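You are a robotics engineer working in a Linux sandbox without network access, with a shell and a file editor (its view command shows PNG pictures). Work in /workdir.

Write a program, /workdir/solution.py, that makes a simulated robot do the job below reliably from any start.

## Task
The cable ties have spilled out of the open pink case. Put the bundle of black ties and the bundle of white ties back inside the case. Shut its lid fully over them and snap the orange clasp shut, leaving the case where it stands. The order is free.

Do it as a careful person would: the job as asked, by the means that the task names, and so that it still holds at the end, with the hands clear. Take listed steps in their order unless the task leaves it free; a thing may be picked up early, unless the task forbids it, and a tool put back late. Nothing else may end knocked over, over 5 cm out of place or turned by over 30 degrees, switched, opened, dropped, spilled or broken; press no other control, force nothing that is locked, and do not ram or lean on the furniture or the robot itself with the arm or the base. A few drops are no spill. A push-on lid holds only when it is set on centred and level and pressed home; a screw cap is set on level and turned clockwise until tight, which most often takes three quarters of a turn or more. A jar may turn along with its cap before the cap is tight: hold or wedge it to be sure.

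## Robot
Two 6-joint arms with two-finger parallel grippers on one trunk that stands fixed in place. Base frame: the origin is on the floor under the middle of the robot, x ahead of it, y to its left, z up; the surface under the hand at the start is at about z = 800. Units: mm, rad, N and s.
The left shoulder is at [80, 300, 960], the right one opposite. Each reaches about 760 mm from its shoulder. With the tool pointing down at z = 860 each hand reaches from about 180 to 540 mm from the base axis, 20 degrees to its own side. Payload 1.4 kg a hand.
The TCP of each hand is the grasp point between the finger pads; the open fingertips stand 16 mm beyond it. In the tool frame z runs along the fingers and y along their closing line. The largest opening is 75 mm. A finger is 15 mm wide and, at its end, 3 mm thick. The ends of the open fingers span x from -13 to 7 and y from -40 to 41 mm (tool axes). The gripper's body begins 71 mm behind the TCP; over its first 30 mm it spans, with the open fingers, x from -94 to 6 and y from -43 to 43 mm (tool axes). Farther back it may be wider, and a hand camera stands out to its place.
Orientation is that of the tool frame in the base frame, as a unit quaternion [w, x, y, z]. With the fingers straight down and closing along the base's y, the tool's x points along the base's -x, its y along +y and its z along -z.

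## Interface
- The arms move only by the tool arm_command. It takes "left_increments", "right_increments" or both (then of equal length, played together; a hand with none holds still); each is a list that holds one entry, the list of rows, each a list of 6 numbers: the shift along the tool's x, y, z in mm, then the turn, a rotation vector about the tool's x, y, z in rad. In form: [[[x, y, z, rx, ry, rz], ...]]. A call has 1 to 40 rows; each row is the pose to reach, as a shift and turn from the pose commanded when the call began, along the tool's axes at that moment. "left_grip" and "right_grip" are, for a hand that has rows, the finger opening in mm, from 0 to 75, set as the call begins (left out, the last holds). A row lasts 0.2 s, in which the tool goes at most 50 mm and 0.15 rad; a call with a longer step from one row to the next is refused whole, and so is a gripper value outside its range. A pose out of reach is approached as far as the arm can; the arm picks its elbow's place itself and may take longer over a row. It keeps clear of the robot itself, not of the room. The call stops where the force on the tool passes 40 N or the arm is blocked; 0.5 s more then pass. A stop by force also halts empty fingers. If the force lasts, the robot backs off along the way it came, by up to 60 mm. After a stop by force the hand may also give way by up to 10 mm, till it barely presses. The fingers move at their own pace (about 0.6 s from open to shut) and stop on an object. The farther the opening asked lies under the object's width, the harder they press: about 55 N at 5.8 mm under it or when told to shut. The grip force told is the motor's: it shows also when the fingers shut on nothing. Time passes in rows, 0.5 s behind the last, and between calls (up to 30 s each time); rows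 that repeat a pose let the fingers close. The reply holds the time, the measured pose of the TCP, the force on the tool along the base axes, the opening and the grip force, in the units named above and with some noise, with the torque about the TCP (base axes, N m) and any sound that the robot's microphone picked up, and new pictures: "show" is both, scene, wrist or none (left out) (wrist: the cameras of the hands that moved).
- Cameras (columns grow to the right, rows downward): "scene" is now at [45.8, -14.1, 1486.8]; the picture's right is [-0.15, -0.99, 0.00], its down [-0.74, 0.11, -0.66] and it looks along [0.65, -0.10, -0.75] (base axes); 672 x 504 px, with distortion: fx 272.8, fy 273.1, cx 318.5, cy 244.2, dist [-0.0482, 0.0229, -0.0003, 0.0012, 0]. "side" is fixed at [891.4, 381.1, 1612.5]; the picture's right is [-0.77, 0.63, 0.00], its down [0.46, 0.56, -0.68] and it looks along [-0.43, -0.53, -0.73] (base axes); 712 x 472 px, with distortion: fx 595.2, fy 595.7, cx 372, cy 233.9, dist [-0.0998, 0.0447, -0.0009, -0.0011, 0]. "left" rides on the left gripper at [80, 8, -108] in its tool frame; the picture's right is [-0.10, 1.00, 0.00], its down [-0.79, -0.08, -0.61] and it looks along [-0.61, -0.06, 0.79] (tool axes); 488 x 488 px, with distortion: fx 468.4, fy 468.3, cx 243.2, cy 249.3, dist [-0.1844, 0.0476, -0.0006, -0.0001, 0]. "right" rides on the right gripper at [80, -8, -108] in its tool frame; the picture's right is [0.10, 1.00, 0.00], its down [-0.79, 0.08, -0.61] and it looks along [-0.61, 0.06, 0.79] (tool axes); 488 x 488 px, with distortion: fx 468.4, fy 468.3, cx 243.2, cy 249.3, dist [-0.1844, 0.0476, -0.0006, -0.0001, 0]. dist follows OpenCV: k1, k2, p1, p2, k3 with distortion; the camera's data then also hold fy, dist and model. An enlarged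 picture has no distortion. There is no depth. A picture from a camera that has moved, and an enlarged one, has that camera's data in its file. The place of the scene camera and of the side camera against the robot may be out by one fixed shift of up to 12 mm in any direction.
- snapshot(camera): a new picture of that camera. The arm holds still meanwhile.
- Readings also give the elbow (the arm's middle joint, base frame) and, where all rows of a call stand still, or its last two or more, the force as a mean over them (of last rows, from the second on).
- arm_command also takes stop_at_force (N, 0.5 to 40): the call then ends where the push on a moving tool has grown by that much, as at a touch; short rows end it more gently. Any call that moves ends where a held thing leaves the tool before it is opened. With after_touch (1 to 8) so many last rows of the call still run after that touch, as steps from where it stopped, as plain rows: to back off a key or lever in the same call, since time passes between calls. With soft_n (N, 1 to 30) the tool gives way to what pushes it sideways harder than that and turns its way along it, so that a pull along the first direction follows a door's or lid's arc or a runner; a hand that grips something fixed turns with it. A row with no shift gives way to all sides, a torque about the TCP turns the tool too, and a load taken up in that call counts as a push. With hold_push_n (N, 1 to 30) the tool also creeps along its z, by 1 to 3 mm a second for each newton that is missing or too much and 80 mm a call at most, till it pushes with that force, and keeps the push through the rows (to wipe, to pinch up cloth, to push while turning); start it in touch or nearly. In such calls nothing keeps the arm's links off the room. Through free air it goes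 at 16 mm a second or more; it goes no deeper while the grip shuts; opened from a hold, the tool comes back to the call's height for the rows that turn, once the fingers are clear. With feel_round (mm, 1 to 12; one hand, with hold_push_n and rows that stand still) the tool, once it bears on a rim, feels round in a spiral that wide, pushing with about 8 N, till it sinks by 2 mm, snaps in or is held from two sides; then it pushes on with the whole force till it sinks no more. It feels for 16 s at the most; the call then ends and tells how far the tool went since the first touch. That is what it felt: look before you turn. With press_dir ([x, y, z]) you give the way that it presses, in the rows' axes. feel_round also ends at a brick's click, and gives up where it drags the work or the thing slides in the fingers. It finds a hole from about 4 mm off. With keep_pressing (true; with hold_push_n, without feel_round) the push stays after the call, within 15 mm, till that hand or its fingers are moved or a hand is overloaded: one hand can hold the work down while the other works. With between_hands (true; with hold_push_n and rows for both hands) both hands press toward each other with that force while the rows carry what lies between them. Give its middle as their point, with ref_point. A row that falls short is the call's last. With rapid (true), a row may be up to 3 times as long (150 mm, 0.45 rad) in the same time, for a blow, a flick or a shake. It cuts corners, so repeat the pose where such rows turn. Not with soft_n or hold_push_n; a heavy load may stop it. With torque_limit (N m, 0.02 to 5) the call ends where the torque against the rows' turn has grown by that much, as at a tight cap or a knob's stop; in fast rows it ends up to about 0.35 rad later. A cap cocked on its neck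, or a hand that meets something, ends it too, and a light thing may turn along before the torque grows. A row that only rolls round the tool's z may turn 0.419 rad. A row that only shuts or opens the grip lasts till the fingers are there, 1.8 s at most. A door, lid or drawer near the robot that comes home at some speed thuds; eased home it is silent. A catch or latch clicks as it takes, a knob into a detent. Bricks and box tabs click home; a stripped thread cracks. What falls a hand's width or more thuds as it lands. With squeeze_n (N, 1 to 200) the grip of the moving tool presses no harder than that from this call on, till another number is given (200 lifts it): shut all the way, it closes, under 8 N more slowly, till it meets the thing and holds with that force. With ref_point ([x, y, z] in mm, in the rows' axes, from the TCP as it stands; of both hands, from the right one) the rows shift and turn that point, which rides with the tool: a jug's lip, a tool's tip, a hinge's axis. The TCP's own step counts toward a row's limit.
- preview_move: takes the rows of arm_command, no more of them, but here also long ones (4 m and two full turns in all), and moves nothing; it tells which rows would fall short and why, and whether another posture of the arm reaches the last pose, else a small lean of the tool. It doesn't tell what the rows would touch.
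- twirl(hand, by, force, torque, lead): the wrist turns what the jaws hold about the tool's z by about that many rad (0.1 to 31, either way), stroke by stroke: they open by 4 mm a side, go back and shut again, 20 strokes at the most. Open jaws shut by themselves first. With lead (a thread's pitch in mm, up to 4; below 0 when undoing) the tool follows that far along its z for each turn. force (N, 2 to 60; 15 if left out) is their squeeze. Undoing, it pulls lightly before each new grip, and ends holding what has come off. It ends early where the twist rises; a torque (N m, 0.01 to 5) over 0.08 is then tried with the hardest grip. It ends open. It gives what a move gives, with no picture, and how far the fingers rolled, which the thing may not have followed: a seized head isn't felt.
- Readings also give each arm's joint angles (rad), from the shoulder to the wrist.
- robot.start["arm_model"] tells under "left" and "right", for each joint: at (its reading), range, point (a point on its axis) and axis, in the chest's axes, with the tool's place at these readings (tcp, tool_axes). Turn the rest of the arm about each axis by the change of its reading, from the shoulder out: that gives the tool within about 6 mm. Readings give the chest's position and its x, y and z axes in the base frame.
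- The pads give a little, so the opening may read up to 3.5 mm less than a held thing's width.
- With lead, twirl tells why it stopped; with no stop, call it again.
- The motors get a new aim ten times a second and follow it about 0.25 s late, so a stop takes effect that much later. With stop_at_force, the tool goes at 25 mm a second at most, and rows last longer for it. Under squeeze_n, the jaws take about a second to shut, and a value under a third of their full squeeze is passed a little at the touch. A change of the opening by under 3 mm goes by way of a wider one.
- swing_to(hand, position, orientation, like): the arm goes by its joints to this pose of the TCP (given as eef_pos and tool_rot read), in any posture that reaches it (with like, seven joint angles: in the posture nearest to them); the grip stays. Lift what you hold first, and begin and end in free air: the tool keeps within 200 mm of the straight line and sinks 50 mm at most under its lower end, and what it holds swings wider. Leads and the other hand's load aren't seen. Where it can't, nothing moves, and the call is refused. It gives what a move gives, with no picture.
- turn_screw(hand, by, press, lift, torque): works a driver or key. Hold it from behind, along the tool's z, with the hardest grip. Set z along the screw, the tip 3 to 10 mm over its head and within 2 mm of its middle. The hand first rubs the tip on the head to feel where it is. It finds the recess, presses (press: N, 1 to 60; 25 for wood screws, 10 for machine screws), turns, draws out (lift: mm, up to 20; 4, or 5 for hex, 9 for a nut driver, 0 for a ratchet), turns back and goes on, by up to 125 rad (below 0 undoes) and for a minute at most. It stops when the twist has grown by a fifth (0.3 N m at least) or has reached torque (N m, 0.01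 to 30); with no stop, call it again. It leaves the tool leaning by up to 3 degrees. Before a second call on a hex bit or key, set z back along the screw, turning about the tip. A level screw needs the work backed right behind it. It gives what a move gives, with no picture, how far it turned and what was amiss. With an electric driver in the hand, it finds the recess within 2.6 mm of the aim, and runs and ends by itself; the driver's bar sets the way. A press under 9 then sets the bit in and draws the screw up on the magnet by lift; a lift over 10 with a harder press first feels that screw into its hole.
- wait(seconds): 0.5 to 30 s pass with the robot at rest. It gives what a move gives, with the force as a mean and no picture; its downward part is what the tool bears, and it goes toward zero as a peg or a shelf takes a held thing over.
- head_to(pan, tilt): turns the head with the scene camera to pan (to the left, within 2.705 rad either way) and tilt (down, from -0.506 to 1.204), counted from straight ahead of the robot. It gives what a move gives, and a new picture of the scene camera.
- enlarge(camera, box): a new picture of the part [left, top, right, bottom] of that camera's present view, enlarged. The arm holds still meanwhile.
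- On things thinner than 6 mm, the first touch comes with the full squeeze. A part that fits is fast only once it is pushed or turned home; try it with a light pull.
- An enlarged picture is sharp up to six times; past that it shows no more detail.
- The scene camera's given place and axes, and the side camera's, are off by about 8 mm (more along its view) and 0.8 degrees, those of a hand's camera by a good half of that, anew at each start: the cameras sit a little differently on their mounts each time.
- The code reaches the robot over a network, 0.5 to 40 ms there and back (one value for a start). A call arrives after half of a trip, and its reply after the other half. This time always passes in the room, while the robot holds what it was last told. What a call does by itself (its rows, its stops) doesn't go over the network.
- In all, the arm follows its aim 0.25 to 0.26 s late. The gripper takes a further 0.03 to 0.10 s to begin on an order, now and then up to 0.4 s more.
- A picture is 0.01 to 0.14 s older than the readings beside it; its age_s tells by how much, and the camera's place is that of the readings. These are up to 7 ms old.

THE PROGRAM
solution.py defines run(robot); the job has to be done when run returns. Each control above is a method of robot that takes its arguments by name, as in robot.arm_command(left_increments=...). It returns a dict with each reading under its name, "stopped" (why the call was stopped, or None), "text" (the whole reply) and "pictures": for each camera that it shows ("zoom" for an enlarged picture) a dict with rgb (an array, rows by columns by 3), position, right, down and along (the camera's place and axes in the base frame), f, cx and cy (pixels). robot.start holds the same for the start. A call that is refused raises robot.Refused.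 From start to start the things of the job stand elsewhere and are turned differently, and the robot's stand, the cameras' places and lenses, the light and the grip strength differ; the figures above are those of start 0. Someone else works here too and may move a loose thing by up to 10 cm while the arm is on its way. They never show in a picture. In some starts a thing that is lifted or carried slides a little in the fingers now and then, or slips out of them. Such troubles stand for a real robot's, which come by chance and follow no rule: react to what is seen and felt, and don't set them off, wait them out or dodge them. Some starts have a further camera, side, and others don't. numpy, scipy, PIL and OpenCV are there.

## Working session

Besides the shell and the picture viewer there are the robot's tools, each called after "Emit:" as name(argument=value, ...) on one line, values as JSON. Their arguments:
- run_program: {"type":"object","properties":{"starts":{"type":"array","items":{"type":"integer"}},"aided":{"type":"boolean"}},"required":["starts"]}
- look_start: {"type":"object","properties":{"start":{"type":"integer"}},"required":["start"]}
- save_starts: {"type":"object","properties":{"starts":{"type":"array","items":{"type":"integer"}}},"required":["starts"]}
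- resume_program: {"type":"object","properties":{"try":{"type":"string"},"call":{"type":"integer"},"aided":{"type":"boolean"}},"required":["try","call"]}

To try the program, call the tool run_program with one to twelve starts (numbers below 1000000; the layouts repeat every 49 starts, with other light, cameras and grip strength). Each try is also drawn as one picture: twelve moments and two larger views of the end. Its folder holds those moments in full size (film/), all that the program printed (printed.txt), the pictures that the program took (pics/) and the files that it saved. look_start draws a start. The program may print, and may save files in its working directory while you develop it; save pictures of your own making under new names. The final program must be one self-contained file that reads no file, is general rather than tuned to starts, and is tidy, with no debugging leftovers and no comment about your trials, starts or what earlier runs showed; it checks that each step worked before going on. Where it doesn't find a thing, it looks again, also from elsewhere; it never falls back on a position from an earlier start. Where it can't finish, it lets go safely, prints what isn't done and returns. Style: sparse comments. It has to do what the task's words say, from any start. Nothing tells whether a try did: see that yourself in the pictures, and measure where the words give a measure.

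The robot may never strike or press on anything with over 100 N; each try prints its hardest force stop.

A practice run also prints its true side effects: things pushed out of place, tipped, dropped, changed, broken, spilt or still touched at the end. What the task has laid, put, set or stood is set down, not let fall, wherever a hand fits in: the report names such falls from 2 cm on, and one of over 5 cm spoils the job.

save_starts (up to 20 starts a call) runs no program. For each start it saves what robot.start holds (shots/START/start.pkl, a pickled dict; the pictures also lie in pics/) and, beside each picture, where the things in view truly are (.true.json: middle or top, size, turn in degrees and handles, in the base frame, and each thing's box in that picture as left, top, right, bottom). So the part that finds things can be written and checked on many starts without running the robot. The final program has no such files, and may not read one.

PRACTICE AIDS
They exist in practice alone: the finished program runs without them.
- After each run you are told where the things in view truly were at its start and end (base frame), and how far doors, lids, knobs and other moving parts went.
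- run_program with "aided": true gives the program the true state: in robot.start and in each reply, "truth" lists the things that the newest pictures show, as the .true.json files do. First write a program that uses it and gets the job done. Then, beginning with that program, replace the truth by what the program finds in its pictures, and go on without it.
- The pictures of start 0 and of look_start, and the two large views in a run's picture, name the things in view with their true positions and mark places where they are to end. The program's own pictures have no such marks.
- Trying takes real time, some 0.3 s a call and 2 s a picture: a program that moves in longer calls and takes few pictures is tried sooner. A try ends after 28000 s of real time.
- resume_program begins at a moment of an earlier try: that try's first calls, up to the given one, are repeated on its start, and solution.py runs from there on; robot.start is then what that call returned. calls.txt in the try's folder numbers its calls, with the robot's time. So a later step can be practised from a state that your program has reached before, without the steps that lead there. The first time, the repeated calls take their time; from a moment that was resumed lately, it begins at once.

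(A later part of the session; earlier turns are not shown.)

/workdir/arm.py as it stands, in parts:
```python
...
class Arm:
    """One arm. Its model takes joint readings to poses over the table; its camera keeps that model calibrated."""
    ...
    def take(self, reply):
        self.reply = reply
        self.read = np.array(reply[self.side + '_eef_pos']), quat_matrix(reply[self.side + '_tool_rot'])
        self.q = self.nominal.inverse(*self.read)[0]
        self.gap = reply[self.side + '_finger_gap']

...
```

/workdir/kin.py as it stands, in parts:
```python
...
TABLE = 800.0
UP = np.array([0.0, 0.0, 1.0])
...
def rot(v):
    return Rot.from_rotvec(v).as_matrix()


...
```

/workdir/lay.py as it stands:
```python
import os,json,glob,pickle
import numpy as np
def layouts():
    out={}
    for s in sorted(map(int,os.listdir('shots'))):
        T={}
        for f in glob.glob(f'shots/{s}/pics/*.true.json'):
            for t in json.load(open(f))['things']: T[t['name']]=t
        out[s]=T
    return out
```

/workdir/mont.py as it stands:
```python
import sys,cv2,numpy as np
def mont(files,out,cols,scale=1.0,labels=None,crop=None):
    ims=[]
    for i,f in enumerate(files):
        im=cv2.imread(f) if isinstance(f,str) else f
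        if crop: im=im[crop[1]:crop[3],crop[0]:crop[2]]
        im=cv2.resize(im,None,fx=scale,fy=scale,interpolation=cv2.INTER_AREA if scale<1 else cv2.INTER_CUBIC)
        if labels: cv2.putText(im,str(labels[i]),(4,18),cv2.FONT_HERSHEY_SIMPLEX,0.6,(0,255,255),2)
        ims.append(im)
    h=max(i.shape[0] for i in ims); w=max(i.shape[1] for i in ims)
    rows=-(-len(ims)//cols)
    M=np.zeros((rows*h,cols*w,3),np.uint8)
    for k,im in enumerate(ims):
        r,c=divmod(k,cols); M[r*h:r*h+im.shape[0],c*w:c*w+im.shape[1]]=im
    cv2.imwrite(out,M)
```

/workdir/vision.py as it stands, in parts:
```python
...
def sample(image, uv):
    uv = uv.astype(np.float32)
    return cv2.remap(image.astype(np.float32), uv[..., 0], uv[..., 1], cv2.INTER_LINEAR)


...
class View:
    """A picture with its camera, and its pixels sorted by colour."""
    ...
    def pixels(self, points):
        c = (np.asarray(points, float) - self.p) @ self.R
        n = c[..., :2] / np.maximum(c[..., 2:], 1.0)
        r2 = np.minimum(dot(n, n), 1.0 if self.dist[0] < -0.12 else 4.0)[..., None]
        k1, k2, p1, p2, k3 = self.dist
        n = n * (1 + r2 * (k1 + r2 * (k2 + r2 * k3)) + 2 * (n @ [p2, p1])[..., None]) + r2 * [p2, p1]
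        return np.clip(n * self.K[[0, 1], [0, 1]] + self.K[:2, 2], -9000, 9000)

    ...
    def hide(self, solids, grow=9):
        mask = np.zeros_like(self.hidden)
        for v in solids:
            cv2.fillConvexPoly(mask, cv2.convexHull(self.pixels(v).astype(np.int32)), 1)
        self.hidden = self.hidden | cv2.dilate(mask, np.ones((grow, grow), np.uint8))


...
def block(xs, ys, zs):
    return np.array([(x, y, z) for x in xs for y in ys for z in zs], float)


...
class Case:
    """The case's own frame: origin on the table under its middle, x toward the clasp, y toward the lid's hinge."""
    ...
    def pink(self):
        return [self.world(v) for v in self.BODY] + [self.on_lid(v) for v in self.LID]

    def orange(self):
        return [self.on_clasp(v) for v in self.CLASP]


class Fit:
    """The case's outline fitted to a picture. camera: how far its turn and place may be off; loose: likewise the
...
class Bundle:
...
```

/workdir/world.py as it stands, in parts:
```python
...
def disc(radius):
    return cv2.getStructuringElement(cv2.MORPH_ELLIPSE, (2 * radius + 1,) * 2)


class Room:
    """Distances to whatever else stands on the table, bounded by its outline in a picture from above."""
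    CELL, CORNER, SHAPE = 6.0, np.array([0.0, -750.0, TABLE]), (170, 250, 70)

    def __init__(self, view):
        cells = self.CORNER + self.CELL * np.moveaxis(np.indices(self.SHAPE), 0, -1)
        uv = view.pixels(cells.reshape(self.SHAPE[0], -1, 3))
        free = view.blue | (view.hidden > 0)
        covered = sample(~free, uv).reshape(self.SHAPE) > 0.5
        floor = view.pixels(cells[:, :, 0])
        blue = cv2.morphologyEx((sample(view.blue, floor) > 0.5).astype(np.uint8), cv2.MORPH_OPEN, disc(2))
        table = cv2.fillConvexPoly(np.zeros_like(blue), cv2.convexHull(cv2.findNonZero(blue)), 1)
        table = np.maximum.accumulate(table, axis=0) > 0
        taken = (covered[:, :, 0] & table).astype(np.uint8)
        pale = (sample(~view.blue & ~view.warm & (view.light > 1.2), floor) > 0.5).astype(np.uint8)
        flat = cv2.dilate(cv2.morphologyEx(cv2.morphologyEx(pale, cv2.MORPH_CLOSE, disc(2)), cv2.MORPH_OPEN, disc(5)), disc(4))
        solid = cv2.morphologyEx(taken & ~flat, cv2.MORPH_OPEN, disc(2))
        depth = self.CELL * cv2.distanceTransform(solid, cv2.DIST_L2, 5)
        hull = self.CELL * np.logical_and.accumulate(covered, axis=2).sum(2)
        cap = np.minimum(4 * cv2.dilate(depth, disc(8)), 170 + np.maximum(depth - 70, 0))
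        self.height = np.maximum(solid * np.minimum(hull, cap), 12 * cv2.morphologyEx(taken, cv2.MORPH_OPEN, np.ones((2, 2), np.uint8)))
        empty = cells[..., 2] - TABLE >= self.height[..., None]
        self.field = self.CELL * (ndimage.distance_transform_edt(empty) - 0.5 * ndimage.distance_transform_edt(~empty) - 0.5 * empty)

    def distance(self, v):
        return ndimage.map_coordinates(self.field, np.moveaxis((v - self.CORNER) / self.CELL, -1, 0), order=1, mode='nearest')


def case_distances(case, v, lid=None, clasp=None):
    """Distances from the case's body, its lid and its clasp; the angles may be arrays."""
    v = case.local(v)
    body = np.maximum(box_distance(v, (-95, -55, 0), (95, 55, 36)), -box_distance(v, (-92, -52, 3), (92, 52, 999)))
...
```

Emit:
run_program(starts=[0,1,13,19,20,33,44,30], aided=true)

```text
start 0: the program ran to its end; ended at 6 s after 4 calls; force stops 0; side effects: none; picture: runs/015_start0/film.png
truly, at the start (base frame, mm): black cable tie bundle middle [351.0, -72.0, 806.0], turned -103.0 degrees; pink case middle [621.0, -216.0, 818.0], turned -49.0 degrees; white cable tie bundle middle [589.0, -25.0, 806.0], turned -6.0 degrees; pink case lid middle [684.0, -162.0, 889.0], turned to 110.0 degrees (shut 0.0, open 110.0); orange case clasp middle [695.0, -301.0, 815.0], turned to 70.0 degrees (shut 0.0, open 70.0); wound stator middle [420.0, -379.0, 824.0], turned 178.0 degrees; wound stator middle [464.0, -380.0, 861.0], turned -92.0 degrees; wound stator middle [508.0, -379.0, 898.0], turned 179.0 degrees; wound stator middle [508.0, -380.0, 824.0], turned -89.0 degrees; wound stator middle [419.0, -471.0, 861.0], turned -88.0 degrees; wound stator middle [552.0, -379.0, 861.0], turned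 179.0 degrees; wound stator middle [552.0, -381.0, 935.0], turned 180.0 degrees; wound stator middle [375.0, -472.0, 824.0], turned 179.0 degrees; wound stator middle [463.0, -472.0, 898.0], turned -180.0 degrees; green pen middle [342.0, 140.0, 804.0], turned -110.0 degrees; wound stator middle [463.0, -472.0, 824.0], turned 179.0 degrees
truly, at the end (base frame, mm): black cable tie bundle middle [351.0, -72.0, 806.0], turned -103.0 degrees; pink case middle [621.0, -216.0, 818.0], turned -49.0 degrees; white cable tie bundle middle [589.0, -25.0, 806.0], turned -6.0 degrees; pink case lid middle [684.0, -162.0, 889.0], turned to 110.0 degrees (shut 0.0, open 110.0); orange case clasp middle [695.0, -301.0, 815.0], turned to 70.0 degrees (shut 0.0, open 70.0); wound stator middle [419.0, -471.0, 861.0], turned -88.0 degrees; wound stator middle [422.0, -563.0, 898.0], turned 179.0 degrees; wound stator middle [463.0, -472.0, 898.0], turned -180.0 degrees; wound stator middle [379.0, -564.0, 861.0], turned 179.0 degrees; wound stator middle [375.0, -472.0, 824.0], turned 179.0 degrees; wound stator middle [466.0, -565.0, 935.0], turned 178.0 degrees; slotted stator middle [372.0, 550.0, 836.0], turned -149.0 degrees; wound stator middle [507.0, -471.0, 935.0], turned 179.0 degrees; wound stator middle [335.0, -564.0, 824.0], turned -88.0 degrees; wound stator middle [509.0, -564.0, 972.0], turned 180.0 degrees; wound stator middle [464.0, -380.0, 861.0], turned -92.0 degrees
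truly, parts that move: pink case lid turns from 0 (shut) to 110 (open) degrees: 110 at the start, 110 to 110 on the way, 110 at the end; orange case clasp turns from 0 (shut) to 70 (open) degrees: 70 at the start, 70 to 70 on the way, 70 at the end

start 1: the program ran to its end; ended at 6 s after 4 calls; force stops 0; side effects: none; picture: runs/015_start1/film.png
truly, at the start (base frame, mm): black cable tie bundle middle [377.0, 193.0, 806.0], turned -59.0 degrees; pink case middle [583.0, 24.0, 818.0], turned -28.0 degrees; white cable tie bundle middle [591.0, 147.0, 806.0], turned 3.0 degrees; pink case lid middle [622.0, 97.0, 889.0], turned to 110.0 degrees (shut 0.0, open 110.0); orange case clasp middle [682.0, -29.0, 815.0], turned to 70.0 degrees (shut 0.0, open 70.0); wound stator middle [420.0, -329.0, 824.0], turned 178.0 degrees; wound stator middle [464.0, -330.0, 861.0], turned -92.0 degrees; green pen middle [342.0, 343.0, 804.0], turned -110.0 degrees; wound stator middle [508.0, -329.0, 898.0], turned 179.0 degrees; wound stator middle [419.0, -421.0, 861.0], turned -88.0 degrees; wound stator middle [508.0, -330.0, 824.0], turned -89.0 degrees; wound stator middle [375.0, -422.0, 824.0], turned 179.0 degrees; wound stator middle [463.0, -422.0, 898.0], turned -180.0 degrees; wound stator middle [463.0, -422.0, 824.0], turned 179.0 degrees; wound stator middle [552.0, -329.0, 861.0], turned 179.0 degrees; wound stator middle [507.0, -423.0, 861.0], turned 178.0 degrees
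truly, at the end (base frame, mm): black cable tie bundle middle [377.0, 193.0, 806.0], turned -59.0 degrees; pink case middle [583.0, 24.0, 818.0], turned -28.0 degrees; white cable tie bundle middle [591.0, 147.0, 806.0], turned 3.0 degrees; pink case lid middle [622.0, 97.0, 889.0], turned to 110.0 degrees (shut 0.0, open 110.0); orange case clasp middle [682.0, -29.0, 815.0], turned to 70.0 degrees (shut 0.0, open 70.0); wound stator middle [422.0, -513.0, 898.0], turned 179.0 degrees; wound stator middle [379.0, -514.0, 861.0], turned 179.0 degrees; wound stator middle [466.0, -515.0, 935.0], turned 178.0 degrees; wound stator middle [419.0, -421.0, 861.0], turned -88.0 degrees; wound stator middle [463.0, -422.0, 898.0], turned -180.0 degrees; wound stator middle [375.0, -422.0, 824.0], turned 179.0 degrees; wound stator middle [335.0, -514.0, 824.0], turned -88.0 degrees; wound stator middle [507.0, -421.0, 935.0], turned 179.0 degrees; wound stator middle [509.0, -514.0, 972.0], turned 180.0 degrees; green pen middle [342.0, 343.0, 804.0], turned -110.0 degrees; wound stator middle [408.0, -606.0, 898.0], turned 180.0 degrees
truly, parts that move: pink case lid turns from 0 (shut) to 110 (open) degrees: 110 at the start, 110 to 110 on the way, 110 at the end; orange case clasp turns from 0 (shut) to 70 (open) degrees: 70 at the start, 70 to 70 on the way, 70 at the end

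start 13: the program ran to its end; ended at 6 s after 4 calls; force stops 0; side effects: none; picture: runs/015_start13/film.png
truly, at the start (base frame, mm): black cable tie bundle middle [417.0, 90.0, 806.0], turned -143.0 degrees; pink case middle [586.0, -164.0, 818.0], turned 51.0 degrees; white cable tie bundle middle [716.0, 82.0, 806.0], turned 74.0 degrees; pink case lid middle [523.0, -111.0, 889.0], turned to 110.0 degrees (shut 0.0, open 110.0); orange case clasp middle [657.0, -77.0, 815.0], turned to 70.0 degrees (shut 0.0, open 70.0); wound stator middle [420.0, -329.0, 824.0], turned 178.0 degrees; wound stator middle [464.0, -330.0, 861.0], turned -92.0 degrees; green pen middle [375.0, 292.0, 804.0], turned -110.0 degrees; wound stator middle [508.0, -329.0, 898.0], turned 179.0 degrees; wound stator middle [419.0, -421.0, 861.0], turned -88.0 degrees; wound stator middle [508.0, -330.0, 824.0], turned -89.0 degrees; wound stator middle [375.0, -422.0, 824.0], turned 179.0 degrees; wound stator middle [463.0, -422.0, 898.0], turned -180.0 degrees; wound stator middle [463.0, -422.0, 824.0], turned 179.0 degrees; wound stator middle [552.0, -329.0, 861.0], turned 179.0 degrees; wound stator middle [507.0, -423.0, 861.0], turned 178.0 degrees
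truly, at the end (base frame, mm): black cable tie bundle middle [417.0, 90.0, 806.0], turned -143.0 degrees; pink case middle [586.0, -164.0, 818.0], turned 51.0 degrees; white cable tie bundle middle [716.0, 82.0, 806.0], turned 74.0 degrees; pink case lid middle [523.0, -111.0, 889.0], turned to 110.0 degrees (shut 0.0, open 110.0); orange case clasp middle [657.0, -77.0, 815.0], turned to 70.0 degrees (shut 0.0, open 70.0); wound stator middle [422.0, -513.0, 898.0], turned 179.0 degrees; wound stator middle [379.0, -514.0, 861.0], turned 179.0 degrees; wound stator middle [419.0, -421.0, 861.0], turned -88.0 degrees; wound stator middle [466.0, -515.0, 935.0], turned 178.0 degrees; wound stator middle [463.0, -422.0, 898.0], turned -180.0 degrees; wound stator middle [375.0, -422.0, 824.0], turned 179.0 degrees; wound stator middle [335.0, -514.0, 824.0], turned -88.0 degrees; wound stator middle [507.0, -421.0, 935.0], turned 179.0 degrees; wound stator middle [509.0, -514.0, 972.0], turned 180.0 degrees; wound stator middle [408.0, -606.0, 898.0], turned 180.0 degrees; wound stator middle [364.0, -605.0, 861.0], turned -179.0 degrees
truly, parts that move: pink case lid turns from 0 (shut) to 110 (open) degrees: 110 at the start, 110 to 110 on the way, 110 at the end; orange case clasp turns from 0 (shut) to 70 (open) degrees: 70 at the start, 70 to 70 on the way, 70 at the end

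start 19: the program ran to its end; ended at 6 s after 4 calls; force stops 0; side effects: none; picture: runs/015_start19/film.png
truly, at the start (base frame, mm): black cable tie bundle middle [385.0, 0.0, 806.0], turned 50.0 degrees; pink case middle [652.0, -156.0, 818.0], turned 70.0 degrees; white cable tie bundle middle [688.0, -9.0, 806.0], turned 180.0 degrees; pink case lid middle [575.0, -126.0, 889.0], turned to 110.0 degrees (shut 0.0, open 110.0); orange case clasp middle [691.0, -51.0, 815.0], turned to 70.0 degrees (shut 0.0, open 70.0); wound stator middle [420.0, -329.0, 824.0], turned 178.0 degrees; wound stator middle [464.0, -330.0, 861.0], turned -92.0 degrees; wound stator middle [508.0, -329.0, 898.0], turned 179.0 degrees; wound stator middle [419.0, -421.0, 861.0], turned -88.0 degrees; wound stator middle [508.0, -330.0, 824.0], turned -89.0 degrees; wound stator middle [375.0, -422.0, 824.0], turned 179.0 degrees; wound stator middle [463.0, -422.0, 898.0], turned -180.0 degrees; wound stator middle [463.0, -422.0, 824.0], turned 179.0 degrees; wound stator middle [552.0, -329.0, 861.0], turned 179.0 degrees; green pen middle [342.0, 171.0, 804.0], turned -110.0 degrees; wound stator middle [552.0, -331.0, 935.0], turned 180.0 degrees
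truly, at the end (base frame, mm): black cable tie bundle middle [385.0, 0.0, 806.0], turned 50.0 degrees; pink case middle [652.0, -156.0, 818.0], turned 70.0 degrees; white cable tie bundle middle [688.0, -9.0, 806.0], turned 180.0 degrees; pink case lid middle [575.0, -126.0, 889.0], turned to 110.0 degrees (shut 0.0, open 110.0); orange case clasp middle [691.0, -51.0, 815.0], turned to 70.0 degrees (shut 0.0, open 70.0); wound stator middle [422.0, -513.0, 898.0], turned 179.0 degrees; wound stator middle [379.0, -514.0, 861.0], turned 179.0 degrees; wound stator middle [466.0, -515.0, 935.0], turned 178.0 degrees; wound stator middle [419.0, -421.0, 861.0], turned -88.0 degrees; wound stator middle [463.0, -422.0, 898.0], turned -180.0 degrees; wound stator middle [335.0, -514.0, 824.0], turned -88.0 degrees; wound stator middle [375.0, -422.0, 824.0], turned 179.0 degrees; wound stator middle [509.0, -514.0, 972.0], turned 180.0 degrees; wound stator middle [507.0, -421.0, 935.0], turned 179.0 degrees; wound stator middle [408.0, -606.0, 898.0], turned 180.0 degrees; wound stator middle [364.0, -605.0, 861.0], turned -179.0 degrees
truly, parts that move: pink case lid turns from 0 (shut) to 110 (open) degrees: 110 at the start, 110 to 110 on the way, 110 at the end; orange case clasp turns from 0 (shut) to 70 (open) degrees: 70 at the start, 70 to 70 on the way, 70 at the end

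start 20: the program ran to its end; ended at 6 s after 4 calls; force stops 0; side effects: none; picture: runs/015_start20/film.png
truly, at the start (base frame, mm): black cable tie bundle middle [360.0, 64.0, 806.0], turned 5.0 degrees; pink case middle [692.0, -195.0, 818.0], turned 93.0 degrees; white cable tie bundle middle [575.0, -29.0, 806.0], turned -86.0 degrees; pink case lid middle [610.0, -199.0, 889.0], turned to 110.0 degrees (shut 0.0, open 110.0); orange case clasp middle [686.0, -83.0, 815.0], turned to 70.0 degrees (shut 0.0, open 70.0); wound stator middle [420.0, -379.0, 824.0], turned 178.0 degrees; wound stator middle [464.0, -380.0, 861.0], turned -92.0 degrees; wound stator middle [508.0, -379.0, 898.0], turned 179.0 degrees; green pen middle [342.0, 199.0, 804.0], turned -110.0 degrees; wound stator middle [508.0, -380.0, 824.0], turned -89.0 degrees; wound stator middle [419.0, -471.0, 861.0], turned -88.0 degrees; wound stator middle [552.0, -379.0, 861.0], turned 179.0 degrees; wound stator middle [552.0, -381.0, 935.0], turned 180.0 degrees; wound stator middle [375.0, -472.0, 824.0], turned 179.0 degrees; wound stator middle [463.0, -472.0, 898.0], turned -180.0 degrees; wound stator middle [463.0, -472.0, 824.0], turned 179.0 degrees
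truly, at the end (base frame, mm): black cable tie bundle middle [360.0, 64.0, 806.0], turned 5.0 degrees; pink case middle [692.0, -195.0, 818.0], turned 93.0 degrees; white cable tie bundle middle [575.0, -29.0, 806.0], turned -86.0 degrees; pink case lid middle [610.0, -199.0, 889.0], turned to 110.0 degrees (shut 0.0, open 110.0); orange case clasp middle [686.0, -83.0, 815.0], turned to 70.0 degrees (shut 0.0, open 70.0); wound stator middle [419.0, -471.0, 861.0], turned -88.0 degrees; wound stator middle [463.0, -472.0, 898.0], turned -180.0 degrees; wound stator middle [422.0, -563.0, 898.0], turned 179.0 degrees; wound stator middle [375.0, -472.0, 824.0], turned 179.0 degrees; wound stator middle [379.0, -564.0, 861.0], turned 179.0 degrees; wound stator middle [466.0, -565.0, 935.0], turned 178.0 degrees; wound stator middle [507.0, -471.0, 935.0], turned 179.0 degrees; slotted stator middle [372.0, 550.0, 836.0], turned -149.0 degrees; wound stator middle [335.0, -564.0, 824.0], turned -88.0 degrees; wound stator middle [464.0, -380.0, 861.0], turned -92.0 degrees; wound stator middle [420.0, -379.0, 824.0], turned 178.0 degrees
truly, parts that move: pink case lid turns from 0 (shut) to 110 (open) degrees: 110 at the start, 110 to 110 on the way, 110 at the end; orange case clasp turns from 0 (shut) to 70 (open) degrees: 70 at the start, 70 to 70 on the way, 70 at the end

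start 33: the program ran to its end; ended at 6 s after 4 calls; force stops 0; side effects: none; picture: runs/015_start33/film.png
truly, at the start (base frame, mm): black cable tie bundle middle [502.0, -7.0, 806.0], turned -85.0 degrees; pink case middle [650.0, -166.0, 818.0], turned -15.0 degrees; white cable tie bundle middle [611.0, -17.0, 806.0], turned 38.0 degrees; pink case lid middle [672.0, -86.0, 889.0], turned to 110.0 degrees (shut 0.0, open 110.0); orange case clasp middle [759.0, -194.0, 815.0], turned to 70.0 degrees (shut 0.0, open 70.0); wound stator middle [470.0, -329.0, 824.0], turned 178.0 degrees; green pen middle [392.0, 238.0, 804.0], turned -110.0 degrees; wound stator middle [514.0, -330.0, 861.0], turned -92.0 degrees; wound stator middle [425.0, -422.0, 824.0], turned 179.0 degrees; wound stator middle [469.0, -421.0, 861.0], turned -88.0 degrees; wound stator middle [558.0, -329.0, 898.0], turned 179.0 degrees; wound stator middle [513.0, -422.0, 898.0], turned -180.0 degrees; wound stator middle [558.0, -330.0, 824.0], turned -89.0 degrees; wound stator middle [557.0, -423.0, 861.0], turned 178.0 degrees; wound stator middle [557.0, -421.0, 935.0], turned 179.0 degrees; wound stator middle [602.0, -329.0, 861.0], turned 179.0 degrees
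truly, at the end (base frame, mm): black cable tie bundle middle [502.0, -7.0, 806.0], turned -85.0 degrees; pink case middle [650.0, -166.0, 818.0], turned -15.0 degrees; white cable tie bundle middle [611.0, -17.0, 806.0], turned 38.0 degrees; pink case lid middle [672.0, -86.0, 889.0], turned to 110.0 degrees (shut 0.0, open 110.0); orange case clasp middle [759.0, -194.0, 815.0], turned to 70.0 degrees (shut 0.0, open 70.0); wound stator middle [429.0, -514.0, 861.0], turned 179.0 degrees; wound stator middle [472.0, -513.0, 898.0], turned 179.0 degrees; wound stator middle [385.0, -514.0, 824.0], turned -88.0 degrees; wound stator middle [469.0, -421.0, 861.0], turned -88.0 degrees; wound stator middle [425.0, -422.0, 824.0], turned 179.0 degrees; wound stator middle [516.0, -515.0, 935.0], turned 178.0 degrees; wound stator middle [513.0, -422.0, 898.0], turned -180.0 degrees; wound stator middle [414.0, -605.0, 861.0], turned -179.0 degrees; wound stator middle [458.0, -606.0, 898.0], turned 180.0 degrees; wound stator middle [370.0, -607.0, 824.0], turned 179.0 degrees; wound stator middle [559.0, -514.0, 972.0], turned 180.0 degrees
truly, parts that move: pink case lid turns from 0 (shut) to 110 (open) degrees: 110 at the start, 110 to 110 on the way, 110 at the end; orange case clasp turns from 0 (shut) to 70 (open) degrees: 70 at the start, 70 to 70 on the way, 70 at the end

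start 44: the program ran to its end; ended at 6 s after 4 calls; force stops 0; side effects: none; picture: runs/015_start44/film.png
truly, at the start (base frame, mm): black cable tie bundle middle [361.0, 3.0, 806.0], turned 26.0 degrees; pink case middle [623.0, -175.0, 818.0], turned -13.0 degrees; white cable tie bundle middle [647.0, 5.0, 806.0], turned -119.0 degrees; pink case lid middle [642.0, -95.0, 889.0], turned to 110.0 degrees (shut 0.0, open 110.0); orange case clasp middle [733.0, -200.0, 815.0], turned to 70.0 degrees (shut 0.0, open 70.0); wound stator middle [370.0, -329.0, 824.0], turned 178.0 degrees; wound stator middle [414.0, -330.0, 861.0], turned -92.0 degrees; wound stator middle [325.0, -422.0, 824.0], turned 179.0 degrees; wound stator middle [369.0, -421.0, 861.0], turned -88.0 degrees; wound stator middle [458.0, -329.0, 898.0], turned 179.0 degrees; green pen middle [292.0, 208.0, 804.0], turned -110.0 degrees; wound stator middle [413.0, -422.0, 898.0], turned -180.0 degrees; wound stator middle [458.0, -330.0, 824.0], turned -89.0 degrees; wound stator middle [413.0, -422.0, 824.0], turned 179.0 degrees; wound stator middle [457.0, -423.0, 861.0], turned 178.0 degrees; wound stator middle [502.0, -329.0, 861.0], turned 179.0 degrees
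truly, at the end (base frame, mm): black cable tie bundle middle [361.0, 3.0, 806.0], turned 26.0 degrees; pink case middle [623.0, -175.0, 818.0], turned -13.0 degrees; white cable tie bundle middle [647.0, 5.0, 806.0], turned -119.0 degrees; pink case lid middle [642.0, -95.0, 889.0], turned to 110.0 degrees (shut 0.0, open 110.0); orange case clasp middle [733.0, -200.0, 815.0], turned to 70.0 degrees (shut 0.0, open 70.0); wound stator middle [372.0, -513.0, 898.0], turned 179.0 degrees; wound stator middle [416.0, -515.0, 935.0], turned 178.0 degrees; wound stator middle [413.0, -422.0, 898.0], turned -180.0 degrees; wound stator middle [329.0, -514.0, 861.0], turned 179.0 degrees; wound stator middle [369.0, -421.0, 861.0], turned -88.0 degrees; wound stator middle [459.0, -514.0, 972.0], turned 180.0 degrees; wound stator middle [457.0, -421.0, 935.0], turned 179.0 degrees; wound stator middle [325.0, -422.0, 824.0], turned 179.0 degrees; wound stator middle [285.0, -514.0, 824.0], turned -88.0 degrees; wound stator middle [501.0, -421.0, 972.0], turned 179.0 degrees; wound stator middle [402.0, -606.0, 935.0], turned -90.0 degrees
truly, parts that move: pink case lid turns from 0 (shut) to 110 (open) degrees: 110 at the start, 110 to 110 on the way, 110 at the end; orange case clasp turns from 0 (shut) to 70 (open) degrees: 70 at the start, 70 to 70 on the way, 70 at the end

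start 30: the program ran to its end; ended at 6 s after 4 calls; force stops 0; side effects: none; picture: runs/015_start30/film.png
truly, at the start (base frame, mm): black cable tie bundle middle [306.0, -2.0, 806.0], turned 92.0 degrees; pink case middle [529.0, -152.0, 818.0], turned -159.0 degrees; white cable tie bundle middle [538.0, -4.0, 806.0], turned 29.0 degrees; pink case lid middle [557.0, -230.0, 889.0], turned to 109.9 degrees (shut 0.0, open 110.0); orange case clasp middle [424.0, -192.0, 815.0], turned to 70.0 degrees (shut 0.0, open 70.0); wound stator middle [420.0, -329.0, 824.0], turned 178.0 degrees; wound stator middle [464.0, -330.0, 861.0], turned -92.0 degrees; wound stator middle [508.0, -330.0, 898.0], turned 180.0 degrees; wound stator middle [419.0, -421.0, 861.0], turned -88.0 degrees; wound stator middle [508.0, -330.0, 824.0], turned -89.0 degrees; wound stator middle [375.0, -422.0, 824.0], turned 179.0 degrees; wound stator middle [463.0, -422.0, 898.0], turned -180.0 degrees; green pen middle [342.0, 193.0, 804.0], turned -110.0 degrees; wound stator middle [463.0, -422.0, 824.0], turned 179.0 degrees; wound stator middle [552.0, -329.0, 861.0], turned 179.0 degrees; wound stator middle [552.0, -331.0, 935.0], turned 180.0 degrees
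truly, at the end (base frame, mm): black cable tie bundle middle [306.0, -2.0, 806.0], turned 92.0 degrees; pink case middle [529.0, -152.0, 818.0], turned -159.0 degrees; white cable tie bundle middle [538.0, -4.0, 806.0], turned 29.0 degrees; pink case lid middle [557.0, -230.0, 889.0], turned to 109.9 degrees (shut 0.0, open 110.0); orange case clasp middle [424.0, -192.0, 815.0], turned to 70.0 degrees (shut 0.0, open 70.0); wound stator middle [422.0, -513.0, 898.0], turned 179.0 degrees; wound stator middle [379.0, -514.0, 861.0], turned 179.0 degrees; wound stator middle [466.0, -515.0, 935.0], turned 178.0 degrees; wound stator middle [419.0, -421.0, 861.0], turned -88.0 degrees; wound stator middle [463.0, -422.0, 898.0], turned -180.0 degrees; wound stator middle [335.0, -514.0, 824.0], turned -88.0 degrees; wound stator middle [375.0, -422.0, 824.0], turned 179.0 degrees; wound stator middle [509.0, -514.0, 972.0], turned 180.0 degrees; wound stator middle [507.0, -421.0, 935.0], turned 179.0 degrees; wound stator middle [408.0, -606.0, 898.0], turned 180.0 degrees; wound stator middle [364.0, -605.0, 861.0], turned -179.0 degrees
truly, parts that move: pink case lid turns from 0 (shut) to 110 (open) degrees: 109.9 at the start, 109.9 to 109.9 on the way, 109.9 at the end; orange case clasp turns from 0 (shut) to 70 (open) degrees: 70 at the start, 70 to 70 on the way, 70 at the end
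```

```bash
cd /workdir && python3 - <<'E'
s=open('world.py').read()
i=s.index('class Room:'); j=s.index('    def distance(self, v):')
s=s[:i]+'''class Room:
    """Distances to whatever else stands on the table, bounded by its outline in a picture from above."""
    CELL, CORNER, SHAPE = 7.0, np.array([140.0, -700.0, TABLE]), (120, 200, 56)

    def __init__(self, view):
        ground = self.CORNER + self.CELL * np.moveaxis(np.indices((*self.SHAPE[:2], 1)), 0, -1)[:, :, 0]
        levels = self.CELL * np.arange(self.SHAPE[2])

        def below(mask):
            return (sample(mask, view.pixels(ground)) > 0.5).astype(np.uint8)

        def opened(mask, radius):
            return cv2.morphologyEx(mask, cv2.MORPH_OPEN, disc(radius))

        blue = opened(below(view.blue), 2)
        table = np.maximum.accumulate(cv2.fillConvexPoly(blue, cv2.convexHull(cv2.findNonZero(blue)), 1), axis=0)
        covered = ~view.blue & (view.hidden == 0)
        taken = below(covered) & cv2.erode(table, disc(1))
        pale = cv2.morphologyEx(below(~view.blue & ~view.warm & (view.light > 1.2)), cv2.MORPH_CLOSE, disc(2))
        solid = opened(taken & ~cv2.dilate(opened(pale, 4), disc(3)), 1)
        depth = self.CELL * cv2.distanceTransform(solid, cv2.DIST_L2, 5)
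        cap = np.minimum(5 * cv2.dilate(depth, disc(6)), 165 + np.maximum(depth - 60, 0))
        self.height = 12.0 * taken
        columns = view.pixels(ground[solid > 0][:, None] + levels[:, None] * UP)
        hull = sample(cv2.morphologyEx((~view.blue).astype(np.uint8), cv2.MORPH_CLOSE, disc(3)), columns) > 0.5
        self.height[solid > 0] = np.minimum(cap[solid > 0], self.CELL * np.logical_and.accumulate(hull, 1).sum(1))
        empty = levels >= self.height[..., None]
        self.field = self.CELL * (ndimage.distance_transform_edt(empty) - 0.5)
        self.field[~empty] = -np.minimum(depth[..., None], self.height[..., None] - levels)[~empty]

'''+s[j:]
open('world.py','w').write(s)
E
cat > t17.py <<'E'
import pickle,sys,time
from lay import *
from world import *
from arm import Arm
from mont import mont
class Fake:
    def __init__(s,start): s.start=start
LT=layouts()
def truth(s):
    T=LT[s]
    case=Case(T['pink case']['centre'],np.radians(T['pink case']['yaw']))
    B={c:Bundle(T[c+' cable tie bundle']['centre'],np.radians(T[c+' cable tie bundle']['yaw'])) for c in('black','white') if c+' cable tie bundle' in T}
    return case,B
def setup(s):
    L=pickle.load(open(f'runs/015_start{s}/log.pkl','rb')); rb=Fake(L[0][2])
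    arms=[Arm(rb,h) for h in('right','left')]
    o=L[-2][2]; v=View(o['pictures']['scene']); case,B=truth(s)
    for a in arms: a.take(o)
    f=Fit(v,case,(0.012,9),(0,0,0,0),(15,5,2)); v=f.view
    v.hide(case.pink()+case.orange(),7)
    v.hide([b.p+block((-75,75),(-16,16),(-6,6))@rot([0,0,b.yaw]).T for b in B.values()],5)
    return arms,v,case,B
if __name__=='__main__':
    ims=[]
    for s in eval(sys.argv[1]):
        arms,v,case,B=setup(s); t=time.time(); room=Room(v); print(s,time.time()-t)
        g=Room.CORNER+7*np.moveaxis(np.indices((120,200,1)),0,-1)[:,:,0]
        top=sample(v.rgb,v.pixels(g)).astype(np.uint8)[::-1,::-1,::-1]
        h=cv2.applyColorMap(np.clip(room.height,0,255).astype(np.uint8),cv2.COLORMAP_JET)[::-1,::-1]
        ims.append(np.concatenate([top,h],0).copy())
    mont(ims,'v/a.png',4,2,eval(sys.argv[1]))
E
python3 t17.py "[0,1,13,19,20,33,44,30]"
```

```text
0 1.1185200214385986
1 0.7840495109558105
13 0.7404420375823975
19 1.0528564453125
20 1.0693700313568115
33 1.0872383117675781
44 0.9645266532897949
30 1.4706380367279053
```

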